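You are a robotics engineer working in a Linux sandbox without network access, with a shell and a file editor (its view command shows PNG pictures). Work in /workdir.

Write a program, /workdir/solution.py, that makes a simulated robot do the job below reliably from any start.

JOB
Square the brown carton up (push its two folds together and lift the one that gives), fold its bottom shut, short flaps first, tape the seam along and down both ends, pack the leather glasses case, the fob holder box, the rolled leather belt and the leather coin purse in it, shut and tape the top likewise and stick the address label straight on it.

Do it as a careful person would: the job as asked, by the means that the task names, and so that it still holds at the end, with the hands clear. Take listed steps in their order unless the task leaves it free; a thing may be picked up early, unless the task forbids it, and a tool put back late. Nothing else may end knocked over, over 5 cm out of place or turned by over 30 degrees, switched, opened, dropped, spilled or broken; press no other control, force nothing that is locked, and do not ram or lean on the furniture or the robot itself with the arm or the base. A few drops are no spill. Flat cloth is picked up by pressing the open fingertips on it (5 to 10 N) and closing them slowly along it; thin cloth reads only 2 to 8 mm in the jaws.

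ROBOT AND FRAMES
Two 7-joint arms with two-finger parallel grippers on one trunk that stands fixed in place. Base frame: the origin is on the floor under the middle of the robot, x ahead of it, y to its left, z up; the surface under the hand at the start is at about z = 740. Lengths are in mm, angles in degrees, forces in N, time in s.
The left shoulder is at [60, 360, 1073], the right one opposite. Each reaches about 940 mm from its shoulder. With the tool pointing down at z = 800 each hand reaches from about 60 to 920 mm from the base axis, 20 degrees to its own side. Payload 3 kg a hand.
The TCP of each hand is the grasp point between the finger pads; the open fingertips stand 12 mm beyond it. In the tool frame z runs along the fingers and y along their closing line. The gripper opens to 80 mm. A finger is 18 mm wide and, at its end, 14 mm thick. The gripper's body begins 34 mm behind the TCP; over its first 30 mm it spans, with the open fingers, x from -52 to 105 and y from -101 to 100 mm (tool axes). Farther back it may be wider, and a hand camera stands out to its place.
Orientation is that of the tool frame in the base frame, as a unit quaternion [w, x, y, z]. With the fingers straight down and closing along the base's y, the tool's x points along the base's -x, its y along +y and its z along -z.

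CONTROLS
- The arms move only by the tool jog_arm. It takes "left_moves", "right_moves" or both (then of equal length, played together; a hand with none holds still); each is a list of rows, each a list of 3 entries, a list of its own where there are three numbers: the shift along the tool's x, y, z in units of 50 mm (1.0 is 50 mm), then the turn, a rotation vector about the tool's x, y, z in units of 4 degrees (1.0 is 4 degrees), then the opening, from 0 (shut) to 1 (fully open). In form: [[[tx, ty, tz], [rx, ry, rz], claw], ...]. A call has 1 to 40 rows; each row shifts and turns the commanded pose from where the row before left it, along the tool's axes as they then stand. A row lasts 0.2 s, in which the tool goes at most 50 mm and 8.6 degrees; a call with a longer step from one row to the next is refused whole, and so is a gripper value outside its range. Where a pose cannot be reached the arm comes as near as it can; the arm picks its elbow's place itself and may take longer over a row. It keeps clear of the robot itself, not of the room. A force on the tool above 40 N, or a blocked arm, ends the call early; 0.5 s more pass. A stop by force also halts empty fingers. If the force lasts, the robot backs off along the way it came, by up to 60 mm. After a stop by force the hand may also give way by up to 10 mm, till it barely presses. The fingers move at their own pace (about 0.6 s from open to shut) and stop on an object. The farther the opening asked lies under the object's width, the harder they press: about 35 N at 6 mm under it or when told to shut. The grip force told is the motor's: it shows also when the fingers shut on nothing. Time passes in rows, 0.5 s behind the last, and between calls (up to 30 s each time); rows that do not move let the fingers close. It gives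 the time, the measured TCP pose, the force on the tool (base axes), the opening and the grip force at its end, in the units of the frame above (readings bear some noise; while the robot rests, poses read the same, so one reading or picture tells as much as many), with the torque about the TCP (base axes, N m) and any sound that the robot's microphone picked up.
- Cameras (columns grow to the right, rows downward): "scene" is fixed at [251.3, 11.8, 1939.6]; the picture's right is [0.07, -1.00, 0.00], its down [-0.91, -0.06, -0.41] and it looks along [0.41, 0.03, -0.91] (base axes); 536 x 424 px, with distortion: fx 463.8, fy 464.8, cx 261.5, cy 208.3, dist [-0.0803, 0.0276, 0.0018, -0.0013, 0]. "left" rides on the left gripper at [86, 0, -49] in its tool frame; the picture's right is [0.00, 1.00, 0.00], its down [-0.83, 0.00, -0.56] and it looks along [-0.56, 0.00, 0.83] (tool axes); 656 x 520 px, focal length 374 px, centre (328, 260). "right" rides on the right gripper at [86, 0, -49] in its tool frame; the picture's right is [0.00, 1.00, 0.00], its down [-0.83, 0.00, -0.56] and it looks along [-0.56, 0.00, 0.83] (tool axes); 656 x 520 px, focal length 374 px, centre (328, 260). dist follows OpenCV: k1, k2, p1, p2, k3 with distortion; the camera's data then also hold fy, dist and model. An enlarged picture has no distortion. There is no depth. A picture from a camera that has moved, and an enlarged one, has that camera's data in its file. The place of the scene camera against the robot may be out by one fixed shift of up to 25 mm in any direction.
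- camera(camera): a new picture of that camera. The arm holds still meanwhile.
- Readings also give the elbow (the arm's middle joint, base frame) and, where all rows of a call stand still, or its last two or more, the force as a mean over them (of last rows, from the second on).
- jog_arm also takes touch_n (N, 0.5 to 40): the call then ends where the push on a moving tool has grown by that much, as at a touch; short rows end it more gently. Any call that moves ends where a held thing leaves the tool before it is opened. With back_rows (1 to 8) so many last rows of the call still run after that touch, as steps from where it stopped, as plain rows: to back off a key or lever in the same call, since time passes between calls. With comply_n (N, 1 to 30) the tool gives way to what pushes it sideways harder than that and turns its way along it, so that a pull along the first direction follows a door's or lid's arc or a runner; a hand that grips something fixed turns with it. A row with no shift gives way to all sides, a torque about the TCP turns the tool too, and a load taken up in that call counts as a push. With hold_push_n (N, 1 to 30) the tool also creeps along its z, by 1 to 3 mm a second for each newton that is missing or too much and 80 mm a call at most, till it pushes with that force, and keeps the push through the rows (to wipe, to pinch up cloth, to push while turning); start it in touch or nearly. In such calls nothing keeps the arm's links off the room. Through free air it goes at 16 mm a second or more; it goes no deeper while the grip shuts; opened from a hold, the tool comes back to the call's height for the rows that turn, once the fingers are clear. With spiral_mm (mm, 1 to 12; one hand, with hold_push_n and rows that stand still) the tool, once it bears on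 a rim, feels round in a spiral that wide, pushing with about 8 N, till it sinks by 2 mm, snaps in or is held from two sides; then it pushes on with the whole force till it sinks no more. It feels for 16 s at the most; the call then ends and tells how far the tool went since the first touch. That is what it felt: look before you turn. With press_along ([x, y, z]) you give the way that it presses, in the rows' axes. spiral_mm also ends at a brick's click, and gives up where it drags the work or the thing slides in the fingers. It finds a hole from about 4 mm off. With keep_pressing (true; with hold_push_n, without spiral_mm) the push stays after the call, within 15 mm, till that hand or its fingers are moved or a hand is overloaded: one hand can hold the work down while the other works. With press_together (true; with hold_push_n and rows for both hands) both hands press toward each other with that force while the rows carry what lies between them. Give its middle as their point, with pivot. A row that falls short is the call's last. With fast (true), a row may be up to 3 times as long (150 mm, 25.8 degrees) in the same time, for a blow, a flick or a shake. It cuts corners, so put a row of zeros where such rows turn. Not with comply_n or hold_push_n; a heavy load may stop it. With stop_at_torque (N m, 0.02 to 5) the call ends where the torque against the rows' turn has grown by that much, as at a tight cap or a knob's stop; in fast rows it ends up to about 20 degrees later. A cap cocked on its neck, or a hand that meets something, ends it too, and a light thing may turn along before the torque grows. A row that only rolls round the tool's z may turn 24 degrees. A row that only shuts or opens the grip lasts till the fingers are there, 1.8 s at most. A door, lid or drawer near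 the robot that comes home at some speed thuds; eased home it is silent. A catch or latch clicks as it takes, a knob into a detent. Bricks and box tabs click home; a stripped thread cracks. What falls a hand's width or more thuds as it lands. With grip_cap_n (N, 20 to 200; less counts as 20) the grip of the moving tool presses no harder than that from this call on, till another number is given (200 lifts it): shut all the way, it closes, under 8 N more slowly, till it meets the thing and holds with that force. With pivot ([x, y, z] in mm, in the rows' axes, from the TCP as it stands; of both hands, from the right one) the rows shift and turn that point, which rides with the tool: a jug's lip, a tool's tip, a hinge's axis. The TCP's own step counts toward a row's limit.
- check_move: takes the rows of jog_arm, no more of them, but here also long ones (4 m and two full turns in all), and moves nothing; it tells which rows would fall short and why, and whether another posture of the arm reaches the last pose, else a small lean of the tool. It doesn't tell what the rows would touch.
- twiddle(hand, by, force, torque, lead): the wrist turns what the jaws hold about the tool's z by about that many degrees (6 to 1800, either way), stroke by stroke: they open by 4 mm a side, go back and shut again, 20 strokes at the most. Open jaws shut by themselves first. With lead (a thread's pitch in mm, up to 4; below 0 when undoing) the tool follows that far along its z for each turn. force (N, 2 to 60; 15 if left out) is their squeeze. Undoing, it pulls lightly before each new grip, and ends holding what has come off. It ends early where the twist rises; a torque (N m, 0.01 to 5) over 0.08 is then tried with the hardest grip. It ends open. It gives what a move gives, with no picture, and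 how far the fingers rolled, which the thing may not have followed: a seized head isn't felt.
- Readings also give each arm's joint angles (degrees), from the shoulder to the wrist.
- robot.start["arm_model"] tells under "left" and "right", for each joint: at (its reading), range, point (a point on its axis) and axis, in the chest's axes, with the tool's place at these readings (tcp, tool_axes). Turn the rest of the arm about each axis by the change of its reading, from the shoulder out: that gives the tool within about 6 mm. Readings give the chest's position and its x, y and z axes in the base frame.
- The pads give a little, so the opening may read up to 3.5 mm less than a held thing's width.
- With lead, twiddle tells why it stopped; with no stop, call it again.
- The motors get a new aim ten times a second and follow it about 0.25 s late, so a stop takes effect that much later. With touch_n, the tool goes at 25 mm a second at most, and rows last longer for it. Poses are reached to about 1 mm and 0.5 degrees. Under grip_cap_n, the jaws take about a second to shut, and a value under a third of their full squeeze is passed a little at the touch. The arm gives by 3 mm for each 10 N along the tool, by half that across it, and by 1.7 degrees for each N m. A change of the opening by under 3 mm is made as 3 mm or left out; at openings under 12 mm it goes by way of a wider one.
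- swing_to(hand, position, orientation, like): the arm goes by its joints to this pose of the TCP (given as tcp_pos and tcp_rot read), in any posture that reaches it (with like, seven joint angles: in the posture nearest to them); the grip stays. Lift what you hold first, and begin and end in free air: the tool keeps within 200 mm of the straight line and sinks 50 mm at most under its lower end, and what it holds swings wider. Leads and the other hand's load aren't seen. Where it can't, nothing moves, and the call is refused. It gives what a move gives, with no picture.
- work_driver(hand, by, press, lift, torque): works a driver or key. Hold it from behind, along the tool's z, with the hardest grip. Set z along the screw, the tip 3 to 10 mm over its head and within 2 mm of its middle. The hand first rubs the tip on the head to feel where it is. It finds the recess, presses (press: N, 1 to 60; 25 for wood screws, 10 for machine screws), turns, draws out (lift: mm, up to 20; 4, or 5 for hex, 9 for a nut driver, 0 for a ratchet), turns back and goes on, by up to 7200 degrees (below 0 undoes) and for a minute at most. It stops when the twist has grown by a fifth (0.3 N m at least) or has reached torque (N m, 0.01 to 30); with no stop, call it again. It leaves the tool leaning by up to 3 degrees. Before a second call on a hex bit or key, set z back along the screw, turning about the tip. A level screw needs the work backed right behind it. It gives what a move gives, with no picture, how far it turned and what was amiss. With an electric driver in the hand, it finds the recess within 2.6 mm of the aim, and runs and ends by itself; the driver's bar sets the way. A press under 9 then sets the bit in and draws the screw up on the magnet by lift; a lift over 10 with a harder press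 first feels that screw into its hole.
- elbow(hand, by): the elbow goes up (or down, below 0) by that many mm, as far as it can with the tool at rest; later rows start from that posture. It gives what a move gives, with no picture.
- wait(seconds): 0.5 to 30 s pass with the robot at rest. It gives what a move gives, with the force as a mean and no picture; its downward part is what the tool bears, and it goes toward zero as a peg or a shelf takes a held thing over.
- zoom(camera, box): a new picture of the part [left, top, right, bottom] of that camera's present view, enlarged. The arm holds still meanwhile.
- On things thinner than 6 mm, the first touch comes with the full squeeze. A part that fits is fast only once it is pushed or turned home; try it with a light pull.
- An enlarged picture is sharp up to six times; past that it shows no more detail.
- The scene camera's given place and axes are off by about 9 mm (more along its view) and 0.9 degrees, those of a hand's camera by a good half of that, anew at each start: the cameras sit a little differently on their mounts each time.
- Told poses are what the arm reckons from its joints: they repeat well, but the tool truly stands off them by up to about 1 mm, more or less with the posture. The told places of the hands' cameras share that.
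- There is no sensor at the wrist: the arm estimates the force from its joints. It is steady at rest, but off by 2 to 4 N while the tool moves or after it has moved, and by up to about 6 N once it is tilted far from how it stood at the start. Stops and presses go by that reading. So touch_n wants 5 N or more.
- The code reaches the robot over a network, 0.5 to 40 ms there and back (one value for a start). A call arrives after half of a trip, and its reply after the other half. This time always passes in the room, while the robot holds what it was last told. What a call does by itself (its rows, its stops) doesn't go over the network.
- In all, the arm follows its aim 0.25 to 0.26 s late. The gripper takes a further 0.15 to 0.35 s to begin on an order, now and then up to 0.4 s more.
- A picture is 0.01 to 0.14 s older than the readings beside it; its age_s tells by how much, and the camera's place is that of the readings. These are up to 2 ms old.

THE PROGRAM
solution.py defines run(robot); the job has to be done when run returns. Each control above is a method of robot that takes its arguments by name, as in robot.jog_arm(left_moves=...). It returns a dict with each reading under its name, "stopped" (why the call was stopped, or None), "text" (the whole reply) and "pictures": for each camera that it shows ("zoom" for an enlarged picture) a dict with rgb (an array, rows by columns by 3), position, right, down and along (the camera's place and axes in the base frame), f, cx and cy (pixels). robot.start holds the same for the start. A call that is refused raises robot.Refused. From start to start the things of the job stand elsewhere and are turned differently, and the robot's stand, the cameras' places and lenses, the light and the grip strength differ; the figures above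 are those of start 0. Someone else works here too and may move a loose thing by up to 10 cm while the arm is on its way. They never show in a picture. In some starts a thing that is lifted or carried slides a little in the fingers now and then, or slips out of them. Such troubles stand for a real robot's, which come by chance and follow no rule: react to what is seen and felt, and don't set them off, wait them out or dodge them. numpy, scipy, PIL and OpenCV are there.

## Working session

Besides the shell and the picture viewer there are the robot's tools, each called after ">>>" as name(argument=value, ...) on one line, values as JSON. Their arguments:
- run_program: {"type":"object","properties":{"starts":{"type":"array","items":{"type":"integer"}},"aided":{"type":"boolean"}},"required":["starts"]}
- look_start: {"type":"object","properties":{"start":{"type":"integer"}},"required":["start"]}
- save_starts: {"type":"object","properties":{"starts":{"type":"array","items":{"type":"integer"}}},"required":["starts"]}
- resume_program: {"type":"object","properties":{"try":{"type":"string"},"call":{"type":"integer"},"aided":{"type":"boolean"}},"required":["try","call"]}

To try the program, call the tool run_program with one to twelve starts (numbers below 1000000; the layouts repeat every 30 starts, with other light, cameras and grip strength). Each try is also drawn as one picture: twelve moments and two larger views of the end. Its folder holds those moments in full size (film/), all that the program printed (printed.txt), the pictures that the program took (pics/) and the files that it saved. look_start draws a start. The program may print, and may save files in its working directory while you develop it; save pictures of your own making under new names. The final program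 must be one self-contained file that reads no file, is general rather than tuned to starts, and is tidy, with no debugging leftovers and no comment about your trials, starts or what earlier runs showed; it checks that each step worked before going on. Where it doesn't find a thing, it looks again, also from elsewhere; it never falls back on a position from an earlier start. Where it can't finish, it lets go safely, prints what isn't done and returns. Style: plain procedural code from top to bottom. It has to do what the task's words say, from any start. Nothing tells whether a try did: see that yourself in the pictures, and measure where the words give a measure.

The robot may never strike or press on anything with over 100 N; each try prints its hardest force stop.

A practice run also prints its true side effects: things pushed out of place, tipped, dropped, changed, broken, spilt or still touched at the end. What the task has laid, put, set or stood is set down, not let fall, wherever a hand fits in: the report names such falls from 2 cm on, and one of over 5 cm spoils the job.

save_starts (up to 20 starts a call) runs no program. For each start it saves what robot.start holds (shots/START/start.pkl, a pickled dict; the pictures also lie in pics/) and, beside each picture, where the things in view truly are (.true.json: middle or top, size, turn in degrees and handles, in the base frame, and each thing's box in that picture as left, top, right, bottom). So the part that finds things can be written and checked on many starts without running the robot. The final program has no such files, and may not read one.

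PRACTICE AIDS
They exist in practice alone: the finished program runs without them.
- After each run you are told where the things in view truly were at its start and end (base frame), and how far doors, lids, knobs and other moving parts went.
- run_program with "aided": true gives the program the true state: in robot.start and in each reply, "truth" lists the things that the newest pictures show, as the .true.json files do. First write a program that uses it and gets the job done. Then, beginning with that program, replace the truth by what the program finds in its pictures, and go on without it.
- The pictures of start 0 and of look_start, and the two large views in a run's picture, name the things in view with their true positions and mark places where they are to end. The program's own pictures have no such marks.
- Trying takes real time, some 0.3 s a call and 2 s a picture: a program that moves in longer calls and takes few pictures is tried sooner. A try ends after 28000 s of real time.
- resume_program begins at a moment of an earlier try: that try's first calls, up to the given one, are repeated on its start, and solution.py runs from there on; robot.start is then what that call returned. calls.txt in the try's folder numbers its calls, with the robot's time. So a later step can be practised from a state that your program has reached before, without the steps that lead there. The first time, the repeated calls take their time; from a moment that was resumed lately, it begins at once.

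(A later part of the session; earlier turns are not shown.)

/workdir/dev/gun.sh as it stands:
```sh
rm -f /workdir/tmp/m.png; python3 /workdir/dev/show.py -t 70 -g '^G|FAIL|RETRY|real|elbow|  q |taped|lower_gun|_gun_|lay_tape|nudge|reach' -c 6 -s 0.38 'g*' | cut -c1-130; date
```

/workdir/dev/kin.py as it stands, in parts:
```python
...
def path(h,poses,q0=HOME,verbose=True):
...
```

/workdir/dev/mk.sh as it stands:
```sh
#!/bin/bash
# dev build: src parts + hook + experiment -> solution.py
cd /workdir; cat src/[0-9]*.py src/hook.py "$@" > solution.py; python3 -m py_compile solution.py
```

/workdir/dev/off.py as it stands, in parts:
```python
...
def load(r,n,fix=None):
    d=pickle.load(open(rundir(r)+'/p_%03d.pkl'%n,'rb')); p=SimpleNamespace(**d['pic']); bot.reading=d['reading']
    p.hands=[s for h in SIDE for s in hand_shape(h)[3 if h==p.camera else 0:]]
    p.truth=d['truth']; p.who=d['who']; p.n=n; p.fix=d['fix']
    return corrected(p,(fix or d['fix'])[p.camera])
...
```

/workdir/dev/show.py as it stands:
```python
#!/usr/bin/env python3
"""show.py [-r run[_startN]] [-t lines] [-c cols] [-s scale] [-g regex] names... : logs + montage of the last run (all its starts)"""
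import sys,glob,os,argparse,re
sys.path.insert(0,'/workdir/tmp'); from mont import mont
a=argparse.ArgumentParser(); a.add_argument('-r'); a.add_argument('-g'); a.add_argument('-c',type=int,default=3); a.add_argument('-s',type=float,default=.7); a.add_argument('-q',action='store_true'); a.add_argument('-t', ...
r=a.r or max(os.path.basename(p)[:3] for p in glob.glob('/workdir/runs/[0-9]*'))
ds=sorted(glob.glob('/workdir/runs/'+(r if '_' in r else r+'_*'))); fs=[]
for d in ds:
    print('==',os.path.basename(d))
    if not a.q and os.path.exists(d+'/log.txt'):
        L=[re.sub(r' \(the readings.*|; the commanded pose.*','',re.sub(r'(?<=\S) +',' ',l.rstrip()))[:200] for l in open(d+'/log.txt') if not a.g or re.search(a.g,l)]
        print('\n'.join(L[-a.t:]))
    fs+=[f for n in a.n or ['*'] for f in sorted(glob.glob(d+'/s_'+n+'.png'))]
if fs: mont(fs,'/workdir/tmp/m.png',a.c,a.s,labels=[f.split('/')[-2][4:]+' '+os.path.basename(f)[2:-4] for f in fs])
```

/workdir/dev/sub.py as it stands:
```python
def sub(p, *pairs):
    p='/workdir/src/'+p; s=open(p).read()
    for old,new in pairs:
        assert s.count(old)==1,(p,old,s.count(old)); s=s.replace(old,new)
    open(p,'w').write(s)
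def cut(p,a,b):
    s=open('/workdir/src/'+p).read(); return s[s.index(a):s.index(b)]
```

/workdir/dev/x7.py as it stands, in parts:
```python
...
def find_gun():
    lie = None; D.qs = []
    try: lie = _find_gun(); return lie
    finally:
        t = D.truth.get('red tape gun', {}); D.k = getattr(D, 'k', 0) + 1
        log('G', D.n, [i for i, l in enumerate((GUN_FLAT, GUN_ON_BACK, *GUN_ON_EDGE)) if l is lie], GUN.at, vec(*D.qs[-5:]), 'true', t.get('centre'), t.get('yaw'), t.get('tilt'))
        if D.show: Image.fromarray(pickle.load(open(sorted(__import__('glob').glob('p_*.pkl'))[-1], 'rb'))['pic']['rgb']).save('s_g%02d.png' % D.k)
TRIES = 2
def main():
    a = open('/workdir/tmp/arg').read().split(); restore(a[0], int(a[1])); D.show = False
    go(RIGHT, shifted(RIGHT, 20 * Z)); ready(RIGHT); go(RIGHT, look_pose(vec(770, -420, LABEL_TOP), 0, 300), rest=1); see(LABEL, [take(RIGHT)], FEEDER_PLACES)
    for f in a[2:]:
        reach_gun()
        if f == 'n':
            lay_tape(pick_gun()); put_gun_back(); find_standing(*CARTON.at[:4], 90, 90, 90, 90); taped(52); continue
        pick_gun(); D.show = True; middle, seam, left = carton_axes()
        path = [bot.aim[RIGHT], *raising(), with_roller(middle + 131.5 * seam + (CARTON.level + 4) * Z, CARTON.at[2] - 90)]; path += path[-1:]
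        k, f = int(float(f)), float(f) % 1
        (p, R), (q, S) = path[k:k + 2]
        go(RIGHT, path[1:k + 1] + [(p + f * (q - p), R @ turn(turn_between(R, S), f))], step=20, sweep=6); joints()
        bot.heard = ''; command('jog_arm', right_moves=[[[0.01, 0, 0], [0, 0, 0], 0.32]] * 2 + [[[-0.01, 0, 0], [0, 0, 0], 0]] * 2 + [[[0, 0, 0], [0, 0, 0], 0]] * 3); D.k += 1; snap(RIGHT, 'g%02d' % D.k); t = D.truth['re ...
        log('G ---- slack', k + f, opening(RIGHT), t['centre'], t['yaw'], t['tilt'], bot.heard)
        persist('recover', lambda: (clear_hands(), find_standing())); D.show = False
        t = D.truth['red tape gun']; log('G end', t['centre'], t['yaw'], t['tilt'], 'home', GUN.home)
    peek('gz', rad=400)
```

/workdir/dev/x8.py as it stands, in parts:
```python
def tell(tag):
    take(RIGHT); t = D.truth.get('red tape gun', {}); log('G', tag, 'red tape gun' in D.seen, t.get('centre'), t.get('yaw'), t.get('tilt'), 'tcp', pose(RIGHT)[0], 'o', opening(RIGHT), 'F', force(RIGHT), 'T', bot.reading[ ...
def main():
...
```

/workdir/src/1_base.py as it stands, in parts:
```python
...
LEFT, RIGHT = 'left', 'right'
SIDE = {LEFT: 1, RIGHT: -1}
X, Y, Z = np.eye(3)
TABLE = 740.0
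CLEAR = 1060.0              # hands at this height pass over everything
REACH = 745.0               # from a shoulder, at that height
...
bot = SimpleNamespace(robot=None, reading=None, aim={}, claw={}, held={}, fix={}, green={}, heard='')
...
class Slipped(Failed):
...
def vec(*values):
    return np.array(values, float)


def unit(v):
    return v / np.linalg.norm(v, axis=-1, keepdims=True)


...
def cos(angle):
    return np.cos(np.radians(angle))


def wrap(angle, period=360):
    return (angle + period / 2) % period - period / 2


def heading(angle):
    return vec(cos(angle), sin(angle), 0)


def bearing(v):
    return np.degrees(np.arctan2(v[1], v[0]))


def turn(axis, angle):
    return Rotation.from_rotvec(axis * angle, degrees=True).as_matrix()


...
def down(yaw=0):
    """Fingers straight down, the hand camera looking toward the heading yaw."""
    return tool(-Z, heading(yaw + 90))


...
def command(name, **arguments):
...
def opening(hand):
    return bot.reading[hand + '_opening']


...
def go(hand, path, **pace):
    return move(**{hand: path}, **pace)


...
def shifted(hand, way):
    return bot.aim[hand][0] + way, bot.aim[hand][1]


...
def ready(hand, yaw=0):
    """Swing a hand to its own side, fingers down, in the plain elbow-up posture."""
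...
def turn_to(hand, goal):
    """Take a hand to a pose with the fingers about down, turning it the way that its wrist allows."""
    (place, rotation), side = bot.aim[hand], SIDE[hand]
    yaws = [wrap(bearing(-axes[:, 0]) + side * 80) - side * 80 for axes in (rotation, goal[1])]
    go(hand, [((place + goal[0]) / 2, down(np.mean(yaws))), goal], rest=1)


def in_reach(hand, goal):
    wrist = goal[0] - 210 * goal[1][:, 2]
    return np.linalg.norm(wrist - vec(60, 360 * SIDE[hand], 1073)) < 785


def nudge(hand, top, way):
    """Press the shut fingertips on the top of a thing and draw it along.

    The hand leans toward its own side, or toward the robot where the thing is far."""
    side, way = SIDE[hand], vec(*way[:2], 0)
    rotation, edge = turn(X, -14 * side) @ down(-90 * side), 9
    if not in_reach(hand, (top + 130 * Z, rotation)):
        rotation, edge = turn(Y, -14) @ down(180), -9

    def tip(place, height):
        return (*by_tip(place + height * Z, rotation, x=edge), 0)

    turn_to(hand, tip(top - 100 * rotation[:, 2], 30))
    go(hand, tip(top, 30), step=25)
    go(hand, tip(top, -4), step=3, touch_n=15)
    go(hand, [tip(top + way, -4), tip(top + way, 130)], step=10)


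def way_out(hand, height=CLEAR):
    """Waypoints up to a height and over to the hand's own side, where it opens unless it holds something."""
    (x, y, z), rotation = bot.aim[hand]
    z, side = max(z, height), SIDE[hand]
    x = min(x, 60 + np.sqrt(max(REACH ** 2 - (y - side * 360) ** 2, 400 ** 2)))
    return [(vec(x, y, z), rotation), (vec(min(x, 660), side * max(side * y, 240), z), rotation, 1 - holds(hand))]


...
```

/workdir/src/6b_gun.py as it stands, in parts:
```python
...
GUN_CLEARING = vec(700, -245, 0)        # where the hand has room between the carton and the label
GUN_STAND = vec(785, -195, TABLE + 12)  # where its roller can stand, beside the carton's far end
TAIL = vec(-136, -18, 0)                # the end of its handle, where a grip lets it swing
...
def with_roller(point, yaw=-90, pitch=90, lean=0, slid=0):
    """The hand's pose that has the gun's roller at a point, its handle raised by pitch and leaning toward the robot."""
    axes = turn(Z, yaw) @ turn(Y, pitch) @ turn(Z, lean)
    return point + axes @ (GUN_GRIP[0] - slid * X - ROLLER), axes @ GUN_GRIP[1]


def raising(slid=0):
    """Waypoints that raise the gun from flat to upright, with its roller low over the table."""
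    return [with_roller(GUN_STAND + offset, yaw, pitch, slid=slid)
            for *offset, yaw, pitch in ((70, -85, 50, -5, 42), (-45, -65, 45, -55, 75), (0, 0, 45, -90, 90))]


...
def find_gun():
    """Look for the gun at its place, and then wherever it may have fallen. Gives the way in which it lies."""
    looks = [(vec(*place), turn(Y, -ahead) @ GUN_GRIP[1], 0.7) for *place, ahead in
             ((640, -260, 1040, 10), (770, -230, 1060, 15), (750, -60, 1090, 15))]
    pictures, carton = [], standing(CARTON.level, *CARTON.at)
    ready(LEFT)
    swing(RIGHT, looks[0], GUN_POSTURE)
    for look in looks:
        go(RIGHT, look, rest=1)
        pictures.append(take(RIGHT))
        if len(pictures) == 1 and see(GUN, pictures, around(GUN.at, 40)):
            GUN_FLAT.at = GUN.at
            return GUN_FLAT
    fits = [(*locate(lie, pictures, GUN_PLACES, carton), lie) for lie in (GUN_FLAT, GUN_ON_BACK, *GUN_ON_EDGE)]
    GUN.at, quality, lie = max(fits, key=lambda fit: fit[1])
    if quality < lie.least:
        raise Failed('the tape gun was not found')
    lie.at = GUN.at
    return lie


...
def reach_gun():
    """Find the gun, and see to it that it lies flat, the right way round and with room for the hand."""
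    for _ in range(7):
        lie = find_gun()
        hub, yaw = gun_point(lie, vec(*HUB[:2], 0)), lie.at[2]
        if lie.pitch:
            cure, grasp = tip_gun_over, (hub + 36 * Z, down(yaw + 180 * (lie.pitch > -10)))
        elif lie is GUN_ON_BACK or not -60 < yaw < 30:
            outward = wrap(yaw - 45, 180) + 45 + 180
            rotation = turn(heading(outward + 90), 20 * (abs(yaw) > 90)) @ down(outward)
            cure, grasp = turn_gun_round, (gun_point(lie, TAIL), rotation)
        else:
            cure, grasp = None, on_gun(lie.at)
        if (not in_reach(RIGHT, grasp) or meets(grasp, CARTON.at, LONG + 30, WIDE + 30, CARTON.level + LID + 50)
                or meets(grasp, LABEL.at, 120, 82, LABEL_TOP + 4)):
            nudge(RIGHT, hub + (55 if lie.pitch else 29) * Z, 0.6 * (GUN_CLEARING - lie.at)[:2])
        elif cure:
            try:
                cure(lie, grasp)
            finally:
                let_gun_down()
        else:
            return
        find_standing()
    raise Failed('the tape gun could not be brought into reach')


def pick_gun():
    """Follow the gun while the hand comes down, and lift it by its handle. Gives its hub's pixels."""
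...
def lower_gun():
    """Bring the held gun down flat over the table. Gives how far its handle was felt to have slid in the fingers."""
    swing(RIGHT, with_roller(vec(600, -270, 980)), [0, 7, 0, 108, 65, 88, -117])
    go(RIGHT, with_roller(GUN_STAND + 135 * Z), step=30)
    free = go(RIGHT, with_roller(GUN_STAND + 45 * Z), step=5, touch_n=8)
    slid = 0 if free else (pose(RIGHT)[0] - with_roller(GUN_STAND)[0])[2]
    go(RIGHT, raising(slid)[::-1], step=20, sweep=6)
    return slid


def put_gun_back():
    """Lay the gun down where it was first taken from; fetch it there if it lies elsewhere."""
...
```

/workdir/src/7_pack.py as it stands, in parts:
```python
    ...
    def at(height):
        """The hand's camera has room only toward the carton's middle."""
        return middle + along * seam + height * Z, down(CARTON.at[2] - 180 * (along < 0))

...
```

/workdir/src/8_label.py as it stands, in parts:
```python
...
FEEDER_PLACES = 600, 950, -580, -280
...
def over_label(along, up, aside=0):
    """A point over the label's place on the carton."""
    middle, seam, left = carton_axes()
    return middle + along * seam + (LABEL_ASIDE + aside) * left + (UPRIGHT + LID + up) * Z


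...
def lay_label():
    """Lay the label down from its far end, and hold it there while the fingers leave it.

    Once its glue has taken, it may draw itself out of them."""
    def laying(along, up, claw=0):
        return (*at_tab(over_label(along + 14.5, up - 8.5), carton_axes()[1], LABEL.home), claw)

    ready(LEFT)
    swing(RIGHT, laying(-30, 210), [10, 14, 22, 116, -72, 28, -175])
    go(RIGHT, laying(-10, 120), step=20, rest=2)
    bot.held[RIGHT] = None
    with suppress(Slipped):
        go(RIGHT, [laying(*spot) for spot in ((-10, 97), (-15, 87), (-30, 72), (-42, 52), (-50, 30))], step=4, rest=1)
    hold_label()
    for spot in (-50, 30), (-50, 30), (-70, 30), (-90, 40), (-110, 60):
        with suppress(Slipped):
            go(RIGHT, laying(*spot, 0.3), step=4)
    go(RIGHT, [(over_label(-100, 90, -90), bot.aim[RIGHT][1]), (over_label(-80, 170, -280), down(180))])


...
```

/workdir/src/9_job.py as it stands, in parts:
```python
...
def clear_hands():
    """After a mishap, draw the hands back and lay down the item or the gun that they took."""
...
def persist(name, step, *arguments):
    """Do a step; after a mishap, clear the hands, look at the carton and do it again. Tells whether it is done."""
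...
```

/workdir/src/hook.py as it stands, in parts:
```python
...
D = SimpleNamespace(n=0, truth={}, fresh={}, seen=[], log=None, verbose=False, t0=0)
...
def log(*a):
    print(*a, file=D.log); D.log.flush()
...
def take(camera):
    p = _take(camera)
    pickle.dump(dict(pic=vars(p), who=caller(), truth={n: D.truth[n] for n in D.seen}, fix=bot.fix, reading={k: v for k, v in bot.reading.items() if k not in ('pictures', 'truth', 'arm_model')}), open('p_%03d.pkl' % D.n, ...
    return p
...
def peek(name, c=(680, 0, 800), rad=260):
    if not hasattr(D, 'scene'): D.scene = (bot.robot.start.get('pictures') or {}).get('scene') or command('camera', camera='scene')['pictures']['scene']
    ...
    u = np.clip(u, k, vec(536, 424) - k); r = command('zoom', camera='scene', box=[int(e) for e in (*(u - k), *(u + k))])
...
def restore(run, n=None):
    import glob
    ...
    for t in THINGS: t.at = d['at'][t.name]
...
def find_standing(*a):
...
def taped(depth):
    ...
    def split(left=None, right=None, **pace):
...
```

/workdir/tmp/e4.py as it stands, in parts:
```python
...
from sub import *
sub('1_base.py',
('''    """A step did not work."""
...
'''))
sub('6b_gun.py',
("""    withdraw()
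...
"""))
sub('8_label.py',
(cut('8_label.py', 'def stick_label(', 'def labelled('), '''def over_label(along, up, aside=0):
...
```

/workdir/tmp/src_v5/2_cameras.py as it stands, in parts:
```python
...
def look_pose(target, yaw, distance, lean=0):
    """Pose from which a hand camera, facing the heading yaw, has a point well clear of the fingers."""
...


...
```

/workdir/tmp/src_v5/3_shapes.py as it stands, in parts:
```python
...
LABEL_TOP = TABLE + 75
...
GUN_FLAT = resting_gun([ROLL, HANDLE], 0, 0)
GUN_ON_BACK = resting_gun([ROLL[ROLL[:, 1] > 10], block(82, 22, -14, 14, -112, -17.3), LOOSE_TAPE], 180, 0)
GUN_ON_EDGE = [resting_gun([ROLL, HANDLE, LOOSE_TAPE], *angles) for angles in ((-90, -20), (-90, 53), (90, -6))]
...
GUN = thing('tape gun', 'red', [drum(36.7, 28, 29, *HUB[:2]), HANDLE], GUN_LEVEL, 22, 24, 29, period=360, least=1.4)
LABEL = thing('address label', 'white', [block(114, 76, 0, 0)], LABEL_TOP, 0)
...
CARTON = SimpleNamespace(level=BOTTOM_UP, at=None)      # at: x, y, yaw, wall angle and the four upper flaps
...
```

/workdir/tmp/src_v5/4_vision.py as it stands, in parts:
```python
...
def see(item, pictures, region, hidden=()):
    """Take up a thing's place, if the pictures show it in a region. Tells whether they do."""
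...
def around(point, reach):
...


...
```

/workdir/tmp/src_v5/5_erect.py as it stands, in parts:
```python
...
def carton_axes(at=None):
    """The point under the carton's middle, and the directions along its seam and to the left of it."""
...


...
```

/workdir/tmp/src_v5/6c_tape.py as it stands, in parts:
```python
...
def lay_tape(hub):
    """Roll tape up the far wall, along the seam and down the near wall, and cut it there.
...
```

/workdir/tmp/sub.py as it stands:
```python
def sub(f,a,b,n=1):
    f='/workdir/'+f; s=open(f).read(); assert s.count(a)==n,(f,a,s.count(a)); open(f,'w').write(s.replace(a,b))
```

```bash
cd /workdir; cat > tmp/e5.py <<'EOF'
import sys; sys.path.insert(0, 'dev')
from sub import *
sub('6b_gun.py',
("""            outward = wrap(yaw - 45, 180) + 45 + 180
            rotation = turn(heading(outward + 90), 20 * (abs(yaw) > 90)) @ down(outward)
""", """            facing = wrap(yaw - 125, 180) + 125
            rotation = turn(heading(facing + 90), 20 * max(0, -cos(facing))) @ down(facing)
"""))
sub('8_label.py',
("(over_label(-100, 90, -90), bot.aim[RIGHT][1])", "shifted(RIGHT, 20 * Z - 90 * carton_axes()[2])"))
EOF
python3 tmp/e5.py
cat > dev/x9.py <<'EOF'
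# full drops of the upright gun: tmp/arg = run call specs...; spec = roller height over GUN_STAND[,dx[,dy[,lean]]]
_find_gun = find_gun
def find_gun():
    lie = None; D.qs = []
    try: lie = _find_gun(); return lie
    finally:
        t = D.truth.get('red tape gun', {}); D.k = getattr(D, 'k', 0) + 1
        log('G', D.n, [i for i, l in enumerate((GUN_FLAT, GUN_ON_BACK, *GUN_ON_EDGE)) if l is lie], GUN.at, vec(*D.qs[-5:]), 'true', t.get('centre'), t.get('yaw'), t.get('tilt'))
        if D.show: Image.fromarray(pickle.load(open(sorted(__import__('glob').glob('p_*.pkl'))[-1], 'rb'))['pic']['rgb']).save('s_g%02d.png' % D.k)
def traced(f):
    def g(*a): log('G  ->', f.__name__, D.n); return f(*a)
    return g
nudge, tip_gun_over, turn_gun_round = map(traced, (nudge, tip_gun_over, turn_gun_round))
TRIES = 3
def main():
    a = open('/workdir/tmp/arg').read().split(); restore(a[0], int(a[1])); D.show = False
    go(RIGHT, shifted(RIGHT, 20 * Z)); ready(RIGHT); go(RIGHT, look_pose(vec(770, -420, LABEL_TOP), 0, 300), rest=1); see(LABEL, [take(RIGHT)], FEEDER_PLACES)
    for f in a[2:]:
        reach_gun()
        if f == 'n':
            lay_tape(pick_gun()); put_gun_back(); find_standing(*CARTON.at[:4], 90, 90, 90, 90); taped(52); continue
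        pick_gun(); D.show = True
        h, dx, dy, lean = (list(map(float, f.split(','))) + [0, 0, 0])[:4]
        go(RIGHT, raising() + [with_roller(GUN_STAND + max(h, 45) * Z), with_roller(GUN_STAND + vec(dx, dy, h), lean=lean)], step=20, sweep=6)
        bot.heard = ''; command('jog_arm', right_moves=[[[0.01, 0, 0], [0, 0, 0], 0.5]] * 7 + [[[-0.01, 0, 0], [0, 0, 0], 0]] * 7)
        log('G ---- drop', f, opening(RIGHT), bot.heard)
        if not persist('recover', lambda: (clear_hands(), put_gun_back(), find_standing())): break
        t = D.truth['red tape gun']; log('G end', t['centre'], t['yaw'], t['tilt'], 'home', GUN.home); D.show = False
    peek('gz', rad=400)
EOF
echo 115_start19 126 100 50 130,0,0,10 > tmp/arg; dev/mk.sh dev/x9.py
```

```text
(no output)
```

>>> resume_program(try="115_start19", call=126, aided=true)

```text
start 19: the program ran to its end; ended at 958 s after 349 calls; force stops 0; side effects: none; picture: runs/131_start19/film.png
truly, at the start (base frame, mm): brown carton middle [728.0, 50.0, 742.0], turned -124.0 degrees; leather glasses case middle [834.0, 346.0, 761.0], turned -93.0 degrees; brown carton inside top [693.0, 73.0, 813.0], turned -124.0 degrees; fob holder box middle [739.0, 346.0, 763.0], turned -86.0 degrees; rolled leather belt middle [644.0, 395.0, 760.0], turned 120.0 degrees; leather coin purse middle [647.0, 295.0, 757.0], turned -2.0 degrees; address label middle [797.0, -409.0, 815.0], turned -80.0 degrees; brown carton right bottom flap middle [567.0, -47.0, 744.0], turned to -0.0 degrees (shut 90.0, open 0.0); brown carton back bottom flap middle [580.0, -20.0, 751.0], turned to 0.0 degrees (shut 90.0, open 0.0); brown carton right wall middle [633.0, -92.0, 744.0], turned to 2.0 degrees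 (shut 90.0, open 0.0); order board middle [739.0, 346.0, 743.0], turned -90.0 degrees; brown carton back wall middle [650.0, -67.0, 751.0], turned to 178.0 degrees (shut 90.0, open 0.0)
truly, at the end (base frame, mm): brown carton middle [644.0, 83.0, 859.0], turned 180.0 degrees; leather glasses case middle [834.0, 346.0, 761.0], turned -93.0 degrees; brown carton inside top [644.0, 11.0, 901.0], turned 180.0 degrees; fob holder box middle [739.0, 346.0, 763.0], turned -86.0 degrees; rolled leather belt middle [644.0, 395.0, 760.0], turned 120.0 degrees; leather coin purse middle [647.0, 295.0, 757.0], turned -2.0 degrees; address label middle [797.0, -409.0, 815.0], turned -80.0 degrees; brown carton left bottom flap middle [707.0, 12.0, 904.0], turned to 88.6 degrees (shut 90.0, open 0.0); brown carton left wall middle [742.0, 11.0, 859.0], turned to 87.3 degrees (shut 90.0, open 0.0); brown carton back bottom flap middle [637.0, -33.0, 929.0], turned to 52.5 degrees (shut 90.0, open 0.0); brown carton front bottom flap middle [644.0, 54.0, 929.0], turned to 52.6 degrees (shut 90.0, open 0.0); brown carton back wall middle [637.0, -61.0, 859.0], turned to 92.7 degrees (shut 90.0, open 0.0); brown carton left top flap middle [742.0, 11.0, 779.0], turned to 0.0 degrees (shut 90.0, open 0.0); brown carton right bottom flap middle [574.0, 9.0, 904.0], turned to 88.6 degrees (shut 90.0, open 0.0); red tape gun middle [1015.0, -178.0, 769.0], turned 129.0 degrees; brown carton back top flap middle [637.0, -60.0, 775.0], turned to 0.9 degrees (shut 90.0, open 0.0)
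truly, parts that move: brown carton right bottom flap turns from 90 (shut) to 0 (open) degrees: -0 at the start, -0 to 88.6 on the way, 88.6 at the end; brown carton back bottom flap turns from 90 (shut) to 0 (open) degrees: 0 at the start, 0 to 52.7 on the way, 52.5 at the end; brown carton right wall turns from 90 (shut) to 0 (open) degrees: 2 at the start, 2 to 87.4 on the way, 87.3 at the end; brown carton back wall turns from 90 (shut) to 0 (open) degrees: 178 at the start, 92.6 to 178 on the way, 92.7 at the end; brown carton front bottom flap turns from 90 (shut) to 0 (open) degrees: 52.8 at the start, 52.6 to 52.8 on the way, 52.6 at the end; brown carton left bottom flap turns from 90 (shut) to 0 (open) degrees: 88.6 at the start, 88.6 to 88.6 on the way, 88.6 at the end; brown carton back top flap turns from 90 (shut) to 0 (open) degrees: 1.1 at the start, 0.9 to 1.1 on the way, 0.9 at the end; brown carton front top flap turns from 90 (shut) to 0 (open) degrees: 0.7 at the start, 0.7 to 1 on the way, 1 at the end
While trying to recover: a pose was out of reach
While trying to recover: a pose was out of reach
While trying to recover: a pose was out of reach
```

```bash
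cd /workdir; bash dev/gun.sh
```

```text
== 131_start19
G 8 [0] [ 740.1 -249.7 0. ] [1.8] true [740.0, -250.0, 769.0] 0.0 0
G ---- drop 100 0.0 heard: thud
G 33 [2] [ 797.7 -176.7 -174.1] [0.4 0.5 1. 0.3 0.7] true [796.0, -178.0, 789.0] -173.0 90
G -> nudge 33
36 nudge:278 r (762 -176 862) e(0 -1 3) F(-1 -0 4) o0
G 50 [2] [ 769.1 -178.1 -170.6] [0.3 0.4 0.6 0.5 0.6] true [775.0, -179.0, 802.0] -172.0 90
G -> nudge 50
G 67 [2] [ 797. -181.4 178.2] [0.4 0.5 1. 0.3 0.7] true [796.0, -183.0, 789.0] 179.0 90
G -> nudge 67
70 nudge:278 r (761 -175 862) e(0 -1 3) F(-1 -1 5) o0
G 84 [2] [ 791.6 -184.1 172.4] [0.5 0.5 1. 0.3 0.7] true [793.0, -185.0, 789.0] 173.0 90
G -> nudge 84
87 nudge:278 r (755 -174 862) e(-0 -1 3) F(-2 -0 5) o0
G 101 [2] [ 796.6 -188.8 164.6] [0.5 0.5 1. 0.5 0.5] true [797.0, -190.0, 789.0] 165.0 90
G -> tip_gun_over 101
109 let_gun_down:1191 r (750 -214 818) e(0 0 0) F(-2 0 -2) o54
G 125 [0] [ 715.7 -241.1 7.1] [1.6 0.3 0.4 0.3 0.4] true [715.0, -241.0, 769.0] 7.0 0
137 put_gun_back:1293 r (701 -268 769) e(0 0 0) F(0 -0 -2) o22
G 149 [0] [ 739.9 -250.2 -0.1] [1.8] true [740.0, -250.0, 769.0] 0.0 0
G end [740.0, -250.0, 769.0] 0.0 0 home [ 738.5 -250. 0.1]
G 158 [0] [ 739.9 -250.5 0.1] [1.8] true [740.0, -250.0, 769.0] 0.0 0
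G ---- drop 50 0.0
G 183 [0] [ 712.1 -111.9 -172.7] [1.4 0.4 0.9 0.6 0.9] true [714.0, -114.0, 769.0] -172.0 0
G -> nudge 183
186 nudge:278 r (678 -120 812) e(0 -0 6) F(-4 -2 12) o0
G 200 [0] [ 704. -187.6 -163.4] [1.4 0.4 0.6 0.3 0.5] true [706.0, -186.0, 769.0] -164.0 0
G -> nudge 200
203 nudge:278 r (673 -200 812) e(0 0 6) F(-4 -1 12) o0
G 213 [0] [ 700.9 -216.1 -157.6] [1.7] true [702.0, -215.0, 769.0] -158.0 0
G -> nudge 213
216 nudge:278 r (672 -232 812) e(0 -0 6) F(-4 0 12) o0
G 226 [0] [ 699.8 -230.2 -154.5] [1.7] true [701.0, -229.0, 769.0] -155.0 0
G -> turn_gun_round 226
G 251 [0] [ 752.2 -251.1 -1. ] [1.5 0.2 0.3 0.2 0.4] true [751.0, -250.0, 769.0] -1.0 0
G 261 [0] [ 751.6 -250.5 -0.7] [1.8] true [751.0, -250.0, 769.0] -1.0 0
G end [751.0, -250.0, 769.0] -1.0 0 home [ 738.5 -250. 0.1]
G 270 [0] [ 751.2 -250.2 -0.9] [1.8] true [751.0, -250.0, 769.0] -1.0 0
G ---- drop 130,0,0,10 0.0 heard: thud
G 295 [0] [ 980.8 -122.3 -89.5] [0.7 0.3 0.3 0.4 0.3] true [1015.0, -178.0, 769.0] 129.0 0
G -> nudge 295
  ! 296 ['right hand out of reach, approached as far as the arm can: row 5 (row 5: the arm is stretched; short by 28.0 mm and 8.0 
  FAIL turn_to:256 [ 15 63 14 28 -16 82 -158] [ 836.4 -98.2 1029.5] F [ 0.2 -1.1 -0.2]
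RETRY 296 While trying to recover: a pose was out of reach
  ! 301 ['right hand out of reach, approached as far as the arm can: row 3 (row 3: the arm is stretched; short by 14.0 mm and 0.0 
  FAIL retreat:302 [ 17 62 10 26 -12 84 -159] [ 830.5 -99.2 1055. ] F [ 0.3 -0.4 -0.2]
G 321 [0] [ 981.3 -120.4 -89.9] [0.8 0.3 0.3 0.4 0.3] true [1015.0, -178.0, 769.0] 129.0 0
G -> nudge 321
  ! 322 ['right hand out of reach, approached as far as the arm can: row 5 (row 5: the arm is stretched; short by 28.0 mm and 8.0 
  FAIL turn_to:256 [ 18 63 5 28 -8 81 -160] [ 836.4 -97.6 1028.9] F [ 0.6 -1. 0.3]
RETRY 322 While trying to recover: a pose was out of reach
  ! 326 ['right hand out of reach, approached as far as the arm can: row 3 (row 3: the arm is stretched; short by 7.0 mm and 0.0 d
  FAIL retreat:302 [ 18 63 5 23 -7 86 -160] [ 829. -99.1 1061.8] F [ 1.9 -1. -0.2]
G 346 [0] [ 982. -121.8 -89.1] [0.8 0.3 0.3 0.4 0.3] true [1015.0, -178.0, 769.0] 129.0 0
G -> nudge 346
  ! 347 ['right hand out of reach, approached as far as the arm can: row 4 (row 4: the arm is stretched; short by 4.0 mm and 1.0 d
  FAIL turn_to:256 [ 17 59 7 34 -9 78 -159] [ 835.9 -97.3 1030.6] F [ 0. -1.1 0.5]
RETRY 347 While trying to recover: a pose was out of reach
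real s 489 robot s 958 calls 349
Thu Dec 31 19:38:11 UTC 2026
```

View /workdir/tmp/m.png

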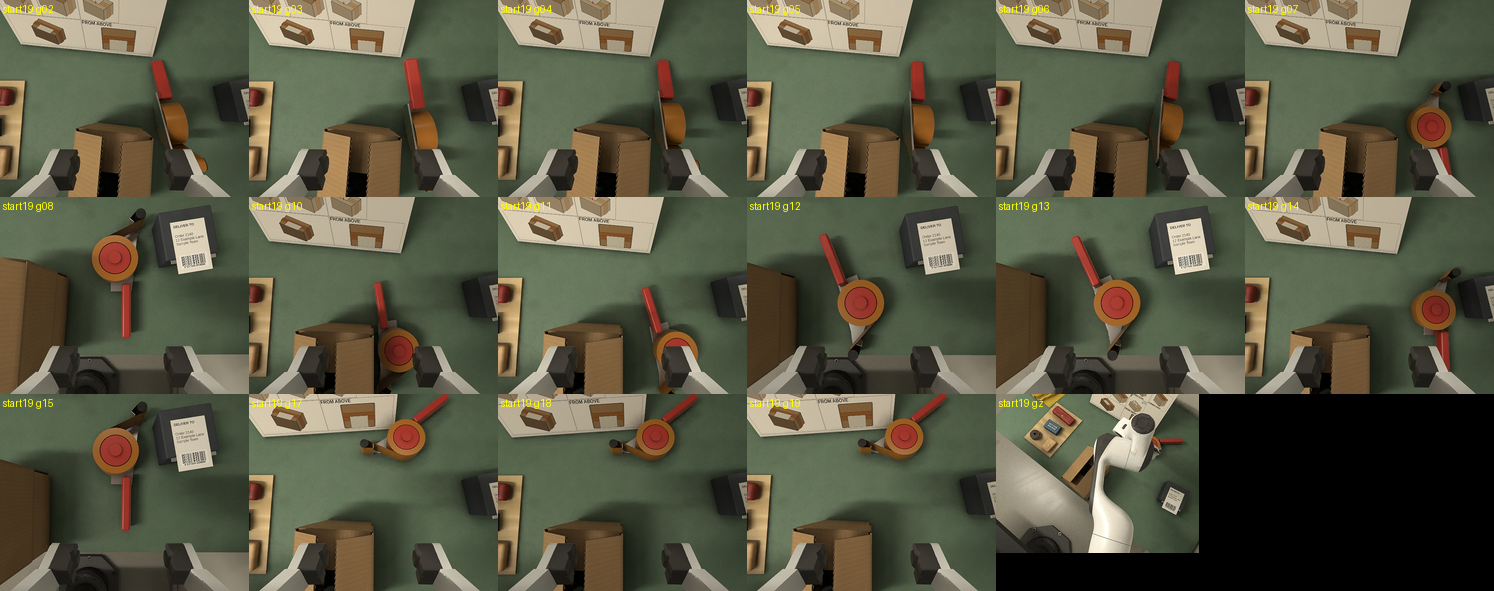

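View /workdir/runs/131_start19/s_gz.png

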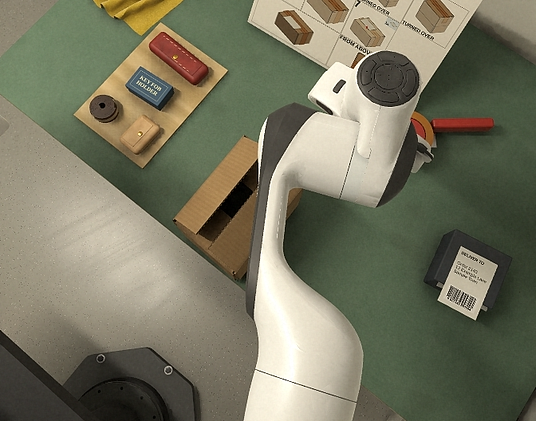

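```bash
cd /workdir; cat > tmp/e6.py <<'EOF'
import sys; sys.path.insert(0, 'dev')
from sub import *
sub('6b_gun.py',
("GUN_STAND = vec(785, -195, TABLE + 12)  # where its roller can stand, beside the carton's far end",
 "GUN_STAND = vec(705, -220, TABLE + 12)  # where its roller can stand, away from the table's edge"),
("((70, -85, 50, -5, 42), (-45, -65, 45, -55, 75), (0, 0, 45, -90, 90))", "((150, -60, 50, -5, 42), (35, -40, 45, -55, 75), (0, 0, 45, -90, 90))"),
("""            nudge(RIGHT, hub + (55 if lie.pitch else 29) * Z, 0.6 * (GUN_CLEARING - lie.at)[:2])
""", """            way, across = 0.6 * (GUN_CLEARING - lie.at), heading(yaw + 90)
            if lie.pitch:       # it would only roll to and fro
                nudge(RIGHT, hub + 55 * Z, np.copysign(60, way @ across) * across)
            else:
                nudge(RIGHT, hub + 29 * Z, way)
"""),
("vec(600, -270, 980)", "vec(660, -260, 980)"))
EOF
python3 tmp/e6.py; sed -n 1,30p tmp/gc.py | cut -c1-200; python3 tmp/gc.py 2>&1 | tail; echo 115_start19 126 n 100 130,0,0,10 228,-45,-40 70,0,0,-6 > tmp/arg; dev/mk.sh dev/x9.py
```

```text
import glob,sys
exec(''.join(open(f).read() for f in sorted(glob.glob('src/[0-9]*.py'))+['src/hook.py']))
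parts=dict(roll=drum(55,-29,29,38.5,7.5),handle=HANDLE,roller=drum(13,-29,29,142,-51),plate=np.array([[x,y,z] for x,y in((-75,-30),(-75,5),(60,10),(150,-40),(150,-60)) for z in(-29,-25)],float))
def gun(p,R): return {k:(v-GUN_GRIP[0])@GUN_GRIP[1]@R.T+p for k,v in parts.items()}
def run_(path,feeders,carts):
    for i in range(len(path)-1):
        for f in (0,.25,.5,.75):
            (p,R),(q,S)=path[i],path[i+1]; P,Q=p+f*(q-p),R@turn(turn_between(R,S),f)
            o={**gun(P,Q),**fine_hand(P,Q,.3)}
            low=min(v[:,2].min() for v in o.values())-TABLE
            c=min((gjk(v,s),k) for k,v in o.items() for ct in carts for s in ct); d=min((gjk(v,s),k) for k,v in o.items() for s in feeders)
            w=P-Q[:,2]*210
            print('%.2f'%(i+f),P.round(),'low %.0f carton %.0f %s feeder %.0f %s wrist %.0f'%(low,*c,*d,np.linalg.norm(w-vec(60,-360,1073))))
feeders=[placed([block(130,116,740,815,15)],*a)[0] for a in ((753,-390,-5),(772,-394,2),(784,-415,-19),(765,-412,-21),(773,-407,15))]
carts=[standing(BOTTOM_UP,660,-48,y,90,50,90,50,90)[i*3:i*3+3] for y in(-5,5) for i in (0,1)]
g=vec(740,-250,0); path=[on_gun(g,0,25),on_gun(g,40,25),*raising(),with_roller(vec(660+103.5+35,-195,797)),with_roller(vec(660+103.5+28,-48,863))]
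run_(path+path[-1:],feeders,carts)
4.50 [ 785. -207.  977.] low 44 carton 49 plate feeder 94 roller wrist 726
4.75 [ 808. -201.  977.] low 44 carton 44 roller feeder 97 cam wrist 749
5.00 [ 832. -195.  977.] low 44 carton 50 roller feeder 99 cam wrist 772
5.25 [ 830. -158.  994.] low 60 carton 25 roller feeder 129 cam wrist 770
5.50 [ 828. -121. 1010.] low 77 carton 13 roller feeder 162 cam wrist 770
5.75 [ 826.  -85. 1026.] low 94 carton 11 roller feeder 197 cam wrist 772
6.00 [ 824.  -48. 1043.] low 110 carton 12 roller feeder 200 arm wrist 776
6.25 [ 824.  -48. 1043.] low 110 carton 12 roller feeder 200 arm wrist 776
6.50 [ 824.  -48. 1043.] low 110 carton 12 roller feeder 200 arm wrist 776
6.75 [ 824.  -48. 1043.] low 110 carton 12 roller feeder 200 arm wrist 776
```

>>> resume_program(try="115_start19", call=126, aided=true)

```text
start 19: the program ran to its end; ended at 758 s after 217 calls; force stops 0; side effects: none; picture: runs/132_start19/film.png
truly, at the start (base frame, mm): brown carton middle [728.0, 50.0, 742.0], turned -124.0 degrees; leather glasses case middle [834.0, 346.0, 761.0], turned -93.0 degrees; brown carton inside top [693.0, 73.0, 813.0], turned -124.0 degrees; fob holder box middle [739.0, 346.0, 763.0], turned -86.0 degrees; rolled leather belt middle [644.0, 395.0, 760.0], turned 120.0 degrees; leather coin purse middle [647.0, 295.0, 757.0], turned -2.0 degrees; address label middle [797.0, -409.0, 815.0], turned -80.0 degrees; brown carton right bottom flap middle [567.0, -47.0, 744.0], turned to -0.0 degrees (shut 90.0, open 0.0); brown carton back bottom flap middle [580.0, -20.0, 751.0], turned to 0.0 degrees (shut 90.0, open 0.0); brown carton right wall middle [633.0, -92.0, 744.0], turned to 2.0 degrees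 (shut 90.0, open 0.0); order board middle [739.0, 346.0, 743.0], turned -90.0 degrees; brown carton back wall middle [650.0, -67.0, 751.0], turned to 178.0 degrees (shut 90.0, open 0.0)
truly, at the end (base frame, mm): brown carton middle [652.0, 55.0, 859.0], turned 176.0 degrees; leather glasses case middle [834.0, 346.0, 761.0], turned -93.0 degrees; brown carton inside top [647.0, -16.0, 901.0], turned 176.0 degrees; fob holder box middle [739.0, 346.0, 763.0], turned -86.0 degrees; rolled leather belt middle [644.0, 395.0, 760.0], turned 120.0 degrees; leather coin purse middle [647.0, 295.0, 757.0], turned -2.0 degrees; address label middle [797.0, -409.0, 815.0], turned -80.0 degrees; brown carton left wall middle [745.0, -23.0, 859.0], turned to 87.2 degrees (shut 90.0, open 0.0); brown carton left bottom flap middle [710.0, -19.0, 903.0], turned to 90.0 degrees (shut 90.0, open 0.0); red tape gun middle [937.0, -113.0, 769.0], turned 130.0 degrees; brown carton left top flap middle [745.0, -23.0, 779.0], turned to 0.0 degrees (shut 90.0, open 0.0); brown carton back bottom flap middle [638.0, -52.0, 907.0], turned to 90.3 degrees (shut 90.0, open 0.0); brown carton back wall middle [635.0, -87.0, 859.0], turned to 92.8 degrees (shut 90.0, open 0.0); brown carton front bottom flap middle [649.0, 20.0, 907.0], turned to 90.3 degrees (shut 90.0, open 0.0); brown carton back top flap middle [635.0, -87.0, 775.0], turned to 0.2 degrees (shut 90.0, open 0.0); brown carton right bottom flap middle [577.0, -13.0, 903.0], turned to 90.0 degrees (shut 90.0, open 0.0)
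truly, parts that move: brown carton right bottom flap turns from 90 (shut) to 0 (open) degrees: -0 at the start, -0 to 90 on the way, 90 at the end; brown carton back bottom flap turns from 90 (shut) to 0 (open) degrees: 0 at the start, 0 to 90.3 on the way, 90.3 at the end; brown carton right wall turns from 90 (shut) to 0 (open) degrees: 2 at the start, 2 to 87.4 on the way, 87.2 at the end; brown carton back wall turns from 90 (shut) to 0 (open) degrees: 178 at the start, 92.6 to 178 on the way, 92.8 at the end; brown carton front bottom flap turns from 90 (shut) to 0 (open) degrees: 52.8 at the start, 52.8 to 90.3 on the way, 90.3 at the end; brown carton left bottom flap turns from 90 (shut) to 0 (open) degrees: 88.6 at the start, 88.6 to 90 on the way, 90 at the end; brown carton back top flap turns from 90 (shut) to 0 (open) degrees: 1.1 at the start, 0.2 to 1.8 on the way, 0.2 at the end; brown carton front top flap turns from 90 (shut) to 0 (open) degrees: 0.7 at the start, 0.1 to 1.2 on the way, 1.2 at the end
While trying to recover: a pose was out of reach
While trying to recover: a pose was out of reach
While trying to recover: a pose was out of reach
```

```bash
cd /workdir; bash dev/gun.sh | grep -v lay_tape
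```

```text
== 132_start19
G 8 [0] [ 739.9 -249.9 0.1] [1.8] true [740.0, -250.0, 769.0] 0.0 0
41 put_gun_back:1297 r (701 -268 769) e(0 0 0) F(0 -2 -1) o22
  taped 56 True [73 71 69 72 72 76 76 75 74 79 70 69 68 94 90 92]
G 60 [0] [ 742.5 -249.9 0.1] [1.8] true [742.0, -250.0, 769.0] 0.0 0
G ---- drop 100 0.0 heard: thud
G 85 [0] [ 674.5 -135.6 -177.4] [1.4 0.3 0.9 0.5 0.9] true [676.0, -138.0, 769.0] -176.0 0
G -> nudge 85
88 nudge:278 r (640 -140 812) e(1 1 6) F(-4 -1 11) o0
G 102 [0] [ 691.2 -204.2 -175.4] [1.5 0.3 0.5 0.2 0.5] true [692.0, -203.0, 769.0] -176.0 0
G -> turn_gun_round 102
111 let_gun_down:1191 r (595 -263 771) e(0 0 0) F(-0 -1 5) o22
G 127 [0] [ 742.4 -245.7 0.3] [1.5 0.3 0.3 0.2 0.4] true [741.0, -245.0, 769.0] 0.0 0
G 137 [0] [ 741.4 -245. 0.6] [1.8] true [741.0, -245.0, 769.0] 0.0 0
G end [741.0, -245.0, 769.0] 0.0 0 home [ 738.9 -249.8 0.1]
G 146 [0] [ 741.2 -244.6 0.3] [1.8] true [741.0, -245.0, 769.0] 0.0 0
G ---- drop 130,0,0,10 0.0 heard: thud
G 171 [0] [ 939. -112.8 129.7] [1.2 0.3 0.6 0.4 0.4] true [937.0, -113.0, 769.0] 130.0 0
G -> nudge 171
  ! 172 ['right hand out of reach, approached as far as the arm can: row 5 (row 5: the arm is stretched; short by 11.0 mm and 4.0 
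  FAIL turn_to:256 [ 17 66 18 24 -18 88 -156] [ 812.8 -74.2 1020.8] F [ 0.7 -1.2 1. ]
RETRY 172 While trying to recover: a pose was out of reach
  ! 177 ['right hand out of reach, approached as far as the arm can: row 2 (row 2: the arm is stretched; short by 14.0 mm and 0.0 
  FAIL retreat:302 [ 17 64 17 26 -17 88 -156] [ 810. -75.5 1033.8] F [ 0.2 -0.6 0. ]
G 193 [0] [ 932. -116.7 123.2] [1.9] true [937.0, -113.0, 769.0] 130.0 0
G -> nudge 193
  ! 194 ['right hand out of reach, approached as far as the arm can: row 9 (row 9: the arm is stretched; short by 29.0 mm and 2.0 
  FAIL turn_to:256 [ 18 71 2 26 -6 72 -160] [ 863.3 -107. 945.7] F [ 0.9 -1.6 0.1]
RETRY 194 While trying to recover: a pose was out of reach
G 214 [0] [ 930.3 -118.4 119.2] [1.9] true [937.0, -113.0, 769.0] 130.0 0
G -> nudge 214
  ! 215 ['right hand out of reach, approached as far as the arm can: row 9 (row 9: the arm is stretched; short by 31.0 mm and 3.0 
  FAIL turn_to:256 [ 18 69 2 29 -5 71 -160] [ 863.2 -108. 946.3] F [ 0.4 -0.9 0.2]
RETRY 215 While trying to recover: a pose was out of reach
real s 395 robot s 758 calls 217
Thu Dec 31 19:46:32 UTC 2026
```

```bash
cd /workdir; cat > tmp/e7.py <<'EOF'
import sys; sys.path.insert(0, 'dev')
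from sub import *
sub('1_base.py',
("""def in_reach(hand, goal):
    wrist = goal[0] - 210 * goal[1][:, 2]
    return np.linalg.norm(wrist - vec(60, 360 * SIDE[hand], 1073)) < 785
""", """def in_reach(hand, goal):
    wrist = goal[0] - 210 * goal[1][:, 2]
    return np.linalg.norm(wrist - SHOULDER[hand]) < 785
"""),
("X, Y, Z = np.eye(3)\n", "X, Y, Z = np.eye(3)\nSHOULDER = {hand: np.array([60, 360 * side, 1073]) for hand, side in SIDE.items()}\n"),
("        rotation, edge = turn(Y, -14) @ down(180), -9\n", "        rotation, edge = turn(Z, bearing(top - SHOULDER[hand])) @ turn(Y, -15) @ down(180), -9\n"),
("    turn_to(hand, tip(top - 100 * rotation[:, 2], 30))\n", "    turn_to(hand, tip(top + 50 * unit(SHOULDER[hand] - top), 110))\n"),
("[tip(top + way, -4), tip(top + way, 130)]", "[tip(top + way, -4), tip(top + 1.2 * way, 130)]"),
("""    x = min(x, 60 + np.sqrt(max(REACH ** 2 - (y - side * 360) ** 2, 400 ** 2)))
""", """    x = min(x, SHOULDER[hand][0] + np.sqrt(max(REACH ** 2 - (y - SHOULDER[hand][1]) ** 2, 400 ** 2)))
"""))
sub('6b_gun.py',
("""            way, across = 0.6 * (GUN_CLEARING - lie.at), heading(yaw + 90)
""", """            way, across = 0.6 * (GUN_CLEARING - vec(*lie.at[:2], 0)), heading(yaw + 90)
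"""),
("nudge(RIGHT, hub + 29 * Z, way)", "nudge(RIGHT, hub + 29 * Z + 42 * unit(way), way)"),
("around(GUN.at, 40))", "around(GUN_CLEARING + 25 * X, 60))"))
EOF
python3 tmp/e7.py; echo 115_start19 126 130,0,0,10 228,-45,-40 70,0,0,-6 130,80,100 110,0,0,4 > tmp/arg; dev/mk.sh dev/x9.py
```

```text
(no output)
```

>>> resume_program(try="115_start19", call=126, aided=true)

```text
start 19: the program ran to its end; ended at 1146 s after 420 calls; force stops 1, the hardest at 40 N; side effects: none; picture: runs/133_start19/film.png
truly, at the start (base frame, mm): brown carton middle [728.0, 50.0, 742.0], turned -124.0 degrees; leather glasses case middle [834.0, 346.0, 761.0], turned -93.0 degrees; brown carton inside top [693.0, 73.0, 813.0], turned -124.0 degrees; fob holder box middle [739.0, 346.0, 763.0], turned -86.0 degrees; rolled leather belt middle [644.0, 395.0, 760.0], turned 120.0 degrees; leather coin purse middle [647.0, 295.0, 757.0], turned -2.0 degrees; address label middle [797.0, -409.0, 815.0], turned -80.0 degrees; brown carton right bottom flap middle [567.0, -47.0, 744.0], turned to -0.0 degrees (shut 90.0, open 0.0); brown carton back bottom flap middle [580.0, -20.0, 751.0], turned to 0.0 degrees (shut 90.0, open 0.0); brown carton right wall middle [633.0, -92.0, 744.0], turned to 2.0 degrees (shut 90.0, open 0.0); order board middle [739.0, 346.0, 743.0], turned -90.0 degrees; brown carton back wall middle [650.0, -67.0, 751.0], turned to 178.0 degrees (shut 90.0, open 0.0)
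truly, at the end (base frame, mm): brown carton middle [622.0, 61.0, 859.0], turned 170.0 degrees; leather glasses case middle [834.0, 346.0, 761.0], turned -93.0 degrees; brown carton inside top [609.0, -10.0, 901.0], turned 170.0 degrees; fob holder box middle [739.0, 346.0, 763.0], turned -86.0 degrees; rolled leather belt middle [644.0, 395.0, 760.0], turned 120.0 degrees; leather coin purse middle [647.0, 295.0, 757.0], turned -2.0 degrees; address label middle [797.0, -409.0, 815.0], turned -80.0 degrees; red tape gun middle [745.0, -248.0, 767.0], turned -174.0 degrees; label feeder middle [823.0, -405.0, 777.0], turned -80.0 degrees; brown carton left wall middle [706.0, -27.0, 859.0], turned to 87.2 degrees (shut 90.0, open 0.0); brown carton left bottom flap middle [671.0, -19.0, 904.0], turned to 88.7 degrees (shut 90.0, open 0.0); brown carton left top flap middle [706.0, -27.0, 779.0], turned to -0.0 degrees (shut 90.0, open 0.0); brown carton back wall middle [590.0, -79.0, 859.0], turned to 92.8 degrees (shut 90.0, open 0.0); brown carton back bottom flap middle [595.0, -51.0, 929.0], turned to 52.4 degrees (shut 90.0, open 0.0); brown carton back top flap middle [590.0, -79.0, 775.0], turned to 0.7 degrees (shut 90.0, open 0.0); brown carton front bottom flap middle [617.0, 33.0, 929.0], turned to 52.5 degrees (shut 90.0, open 0.0)
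truly, parts that move: brown carton right bottom flap turns from 90 (shut) to 0 (open) degrees: -0 at the start, -0 to 88.7 on the way, 88.7 at the end; brown carton back bottom flap turns from 90 (shut) to 0 (open) degrees: 0 at the start, 0 to 52.7 on the way, 52.4 at the end; brown carton right wall turns from 90 (shut) to 0 (open) degrees: 2 at the start, 2 to 87.4 on the way, 87.2 at the end; brown carton back wall turns from 90 (shut) to 0 (open) degrees: 178 at the start, 92.6 to 178 on the way, 92.8 at the end; brown carton front bottom flap turns from 90 (shut) to 0 (open) degrees: 52.8 at the start, 52.5 to 52.8 on the way, 52.5 at the end; brown carton left bottom flap turns from 90 (shut) to 0 (open) degrees: 88.6 at the start, 88.6 to 88.7 on the way, 88.7 at the end; brown carton back top flap turns from 90 (shut) to 0 (open) degrees: 1.1 at the start, 0.7 to 1.1 on the way, 0.7 at the end; brown carton front top flap turns from 90 (shut) to 0 (open) degrees: 0.7 at the start, 0.7 to 0.9 on the way, 0.9 at the end
While trying to recover: the hand met something on its way to the tape gun
While trying to recover: stopped in row 6 (right hand): the force on the tool passed its limit at 40 N (the readings are from after the stop); the commanded pose is now the measured one
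While trying to recover: the hand met something on its way to the tape gun
```

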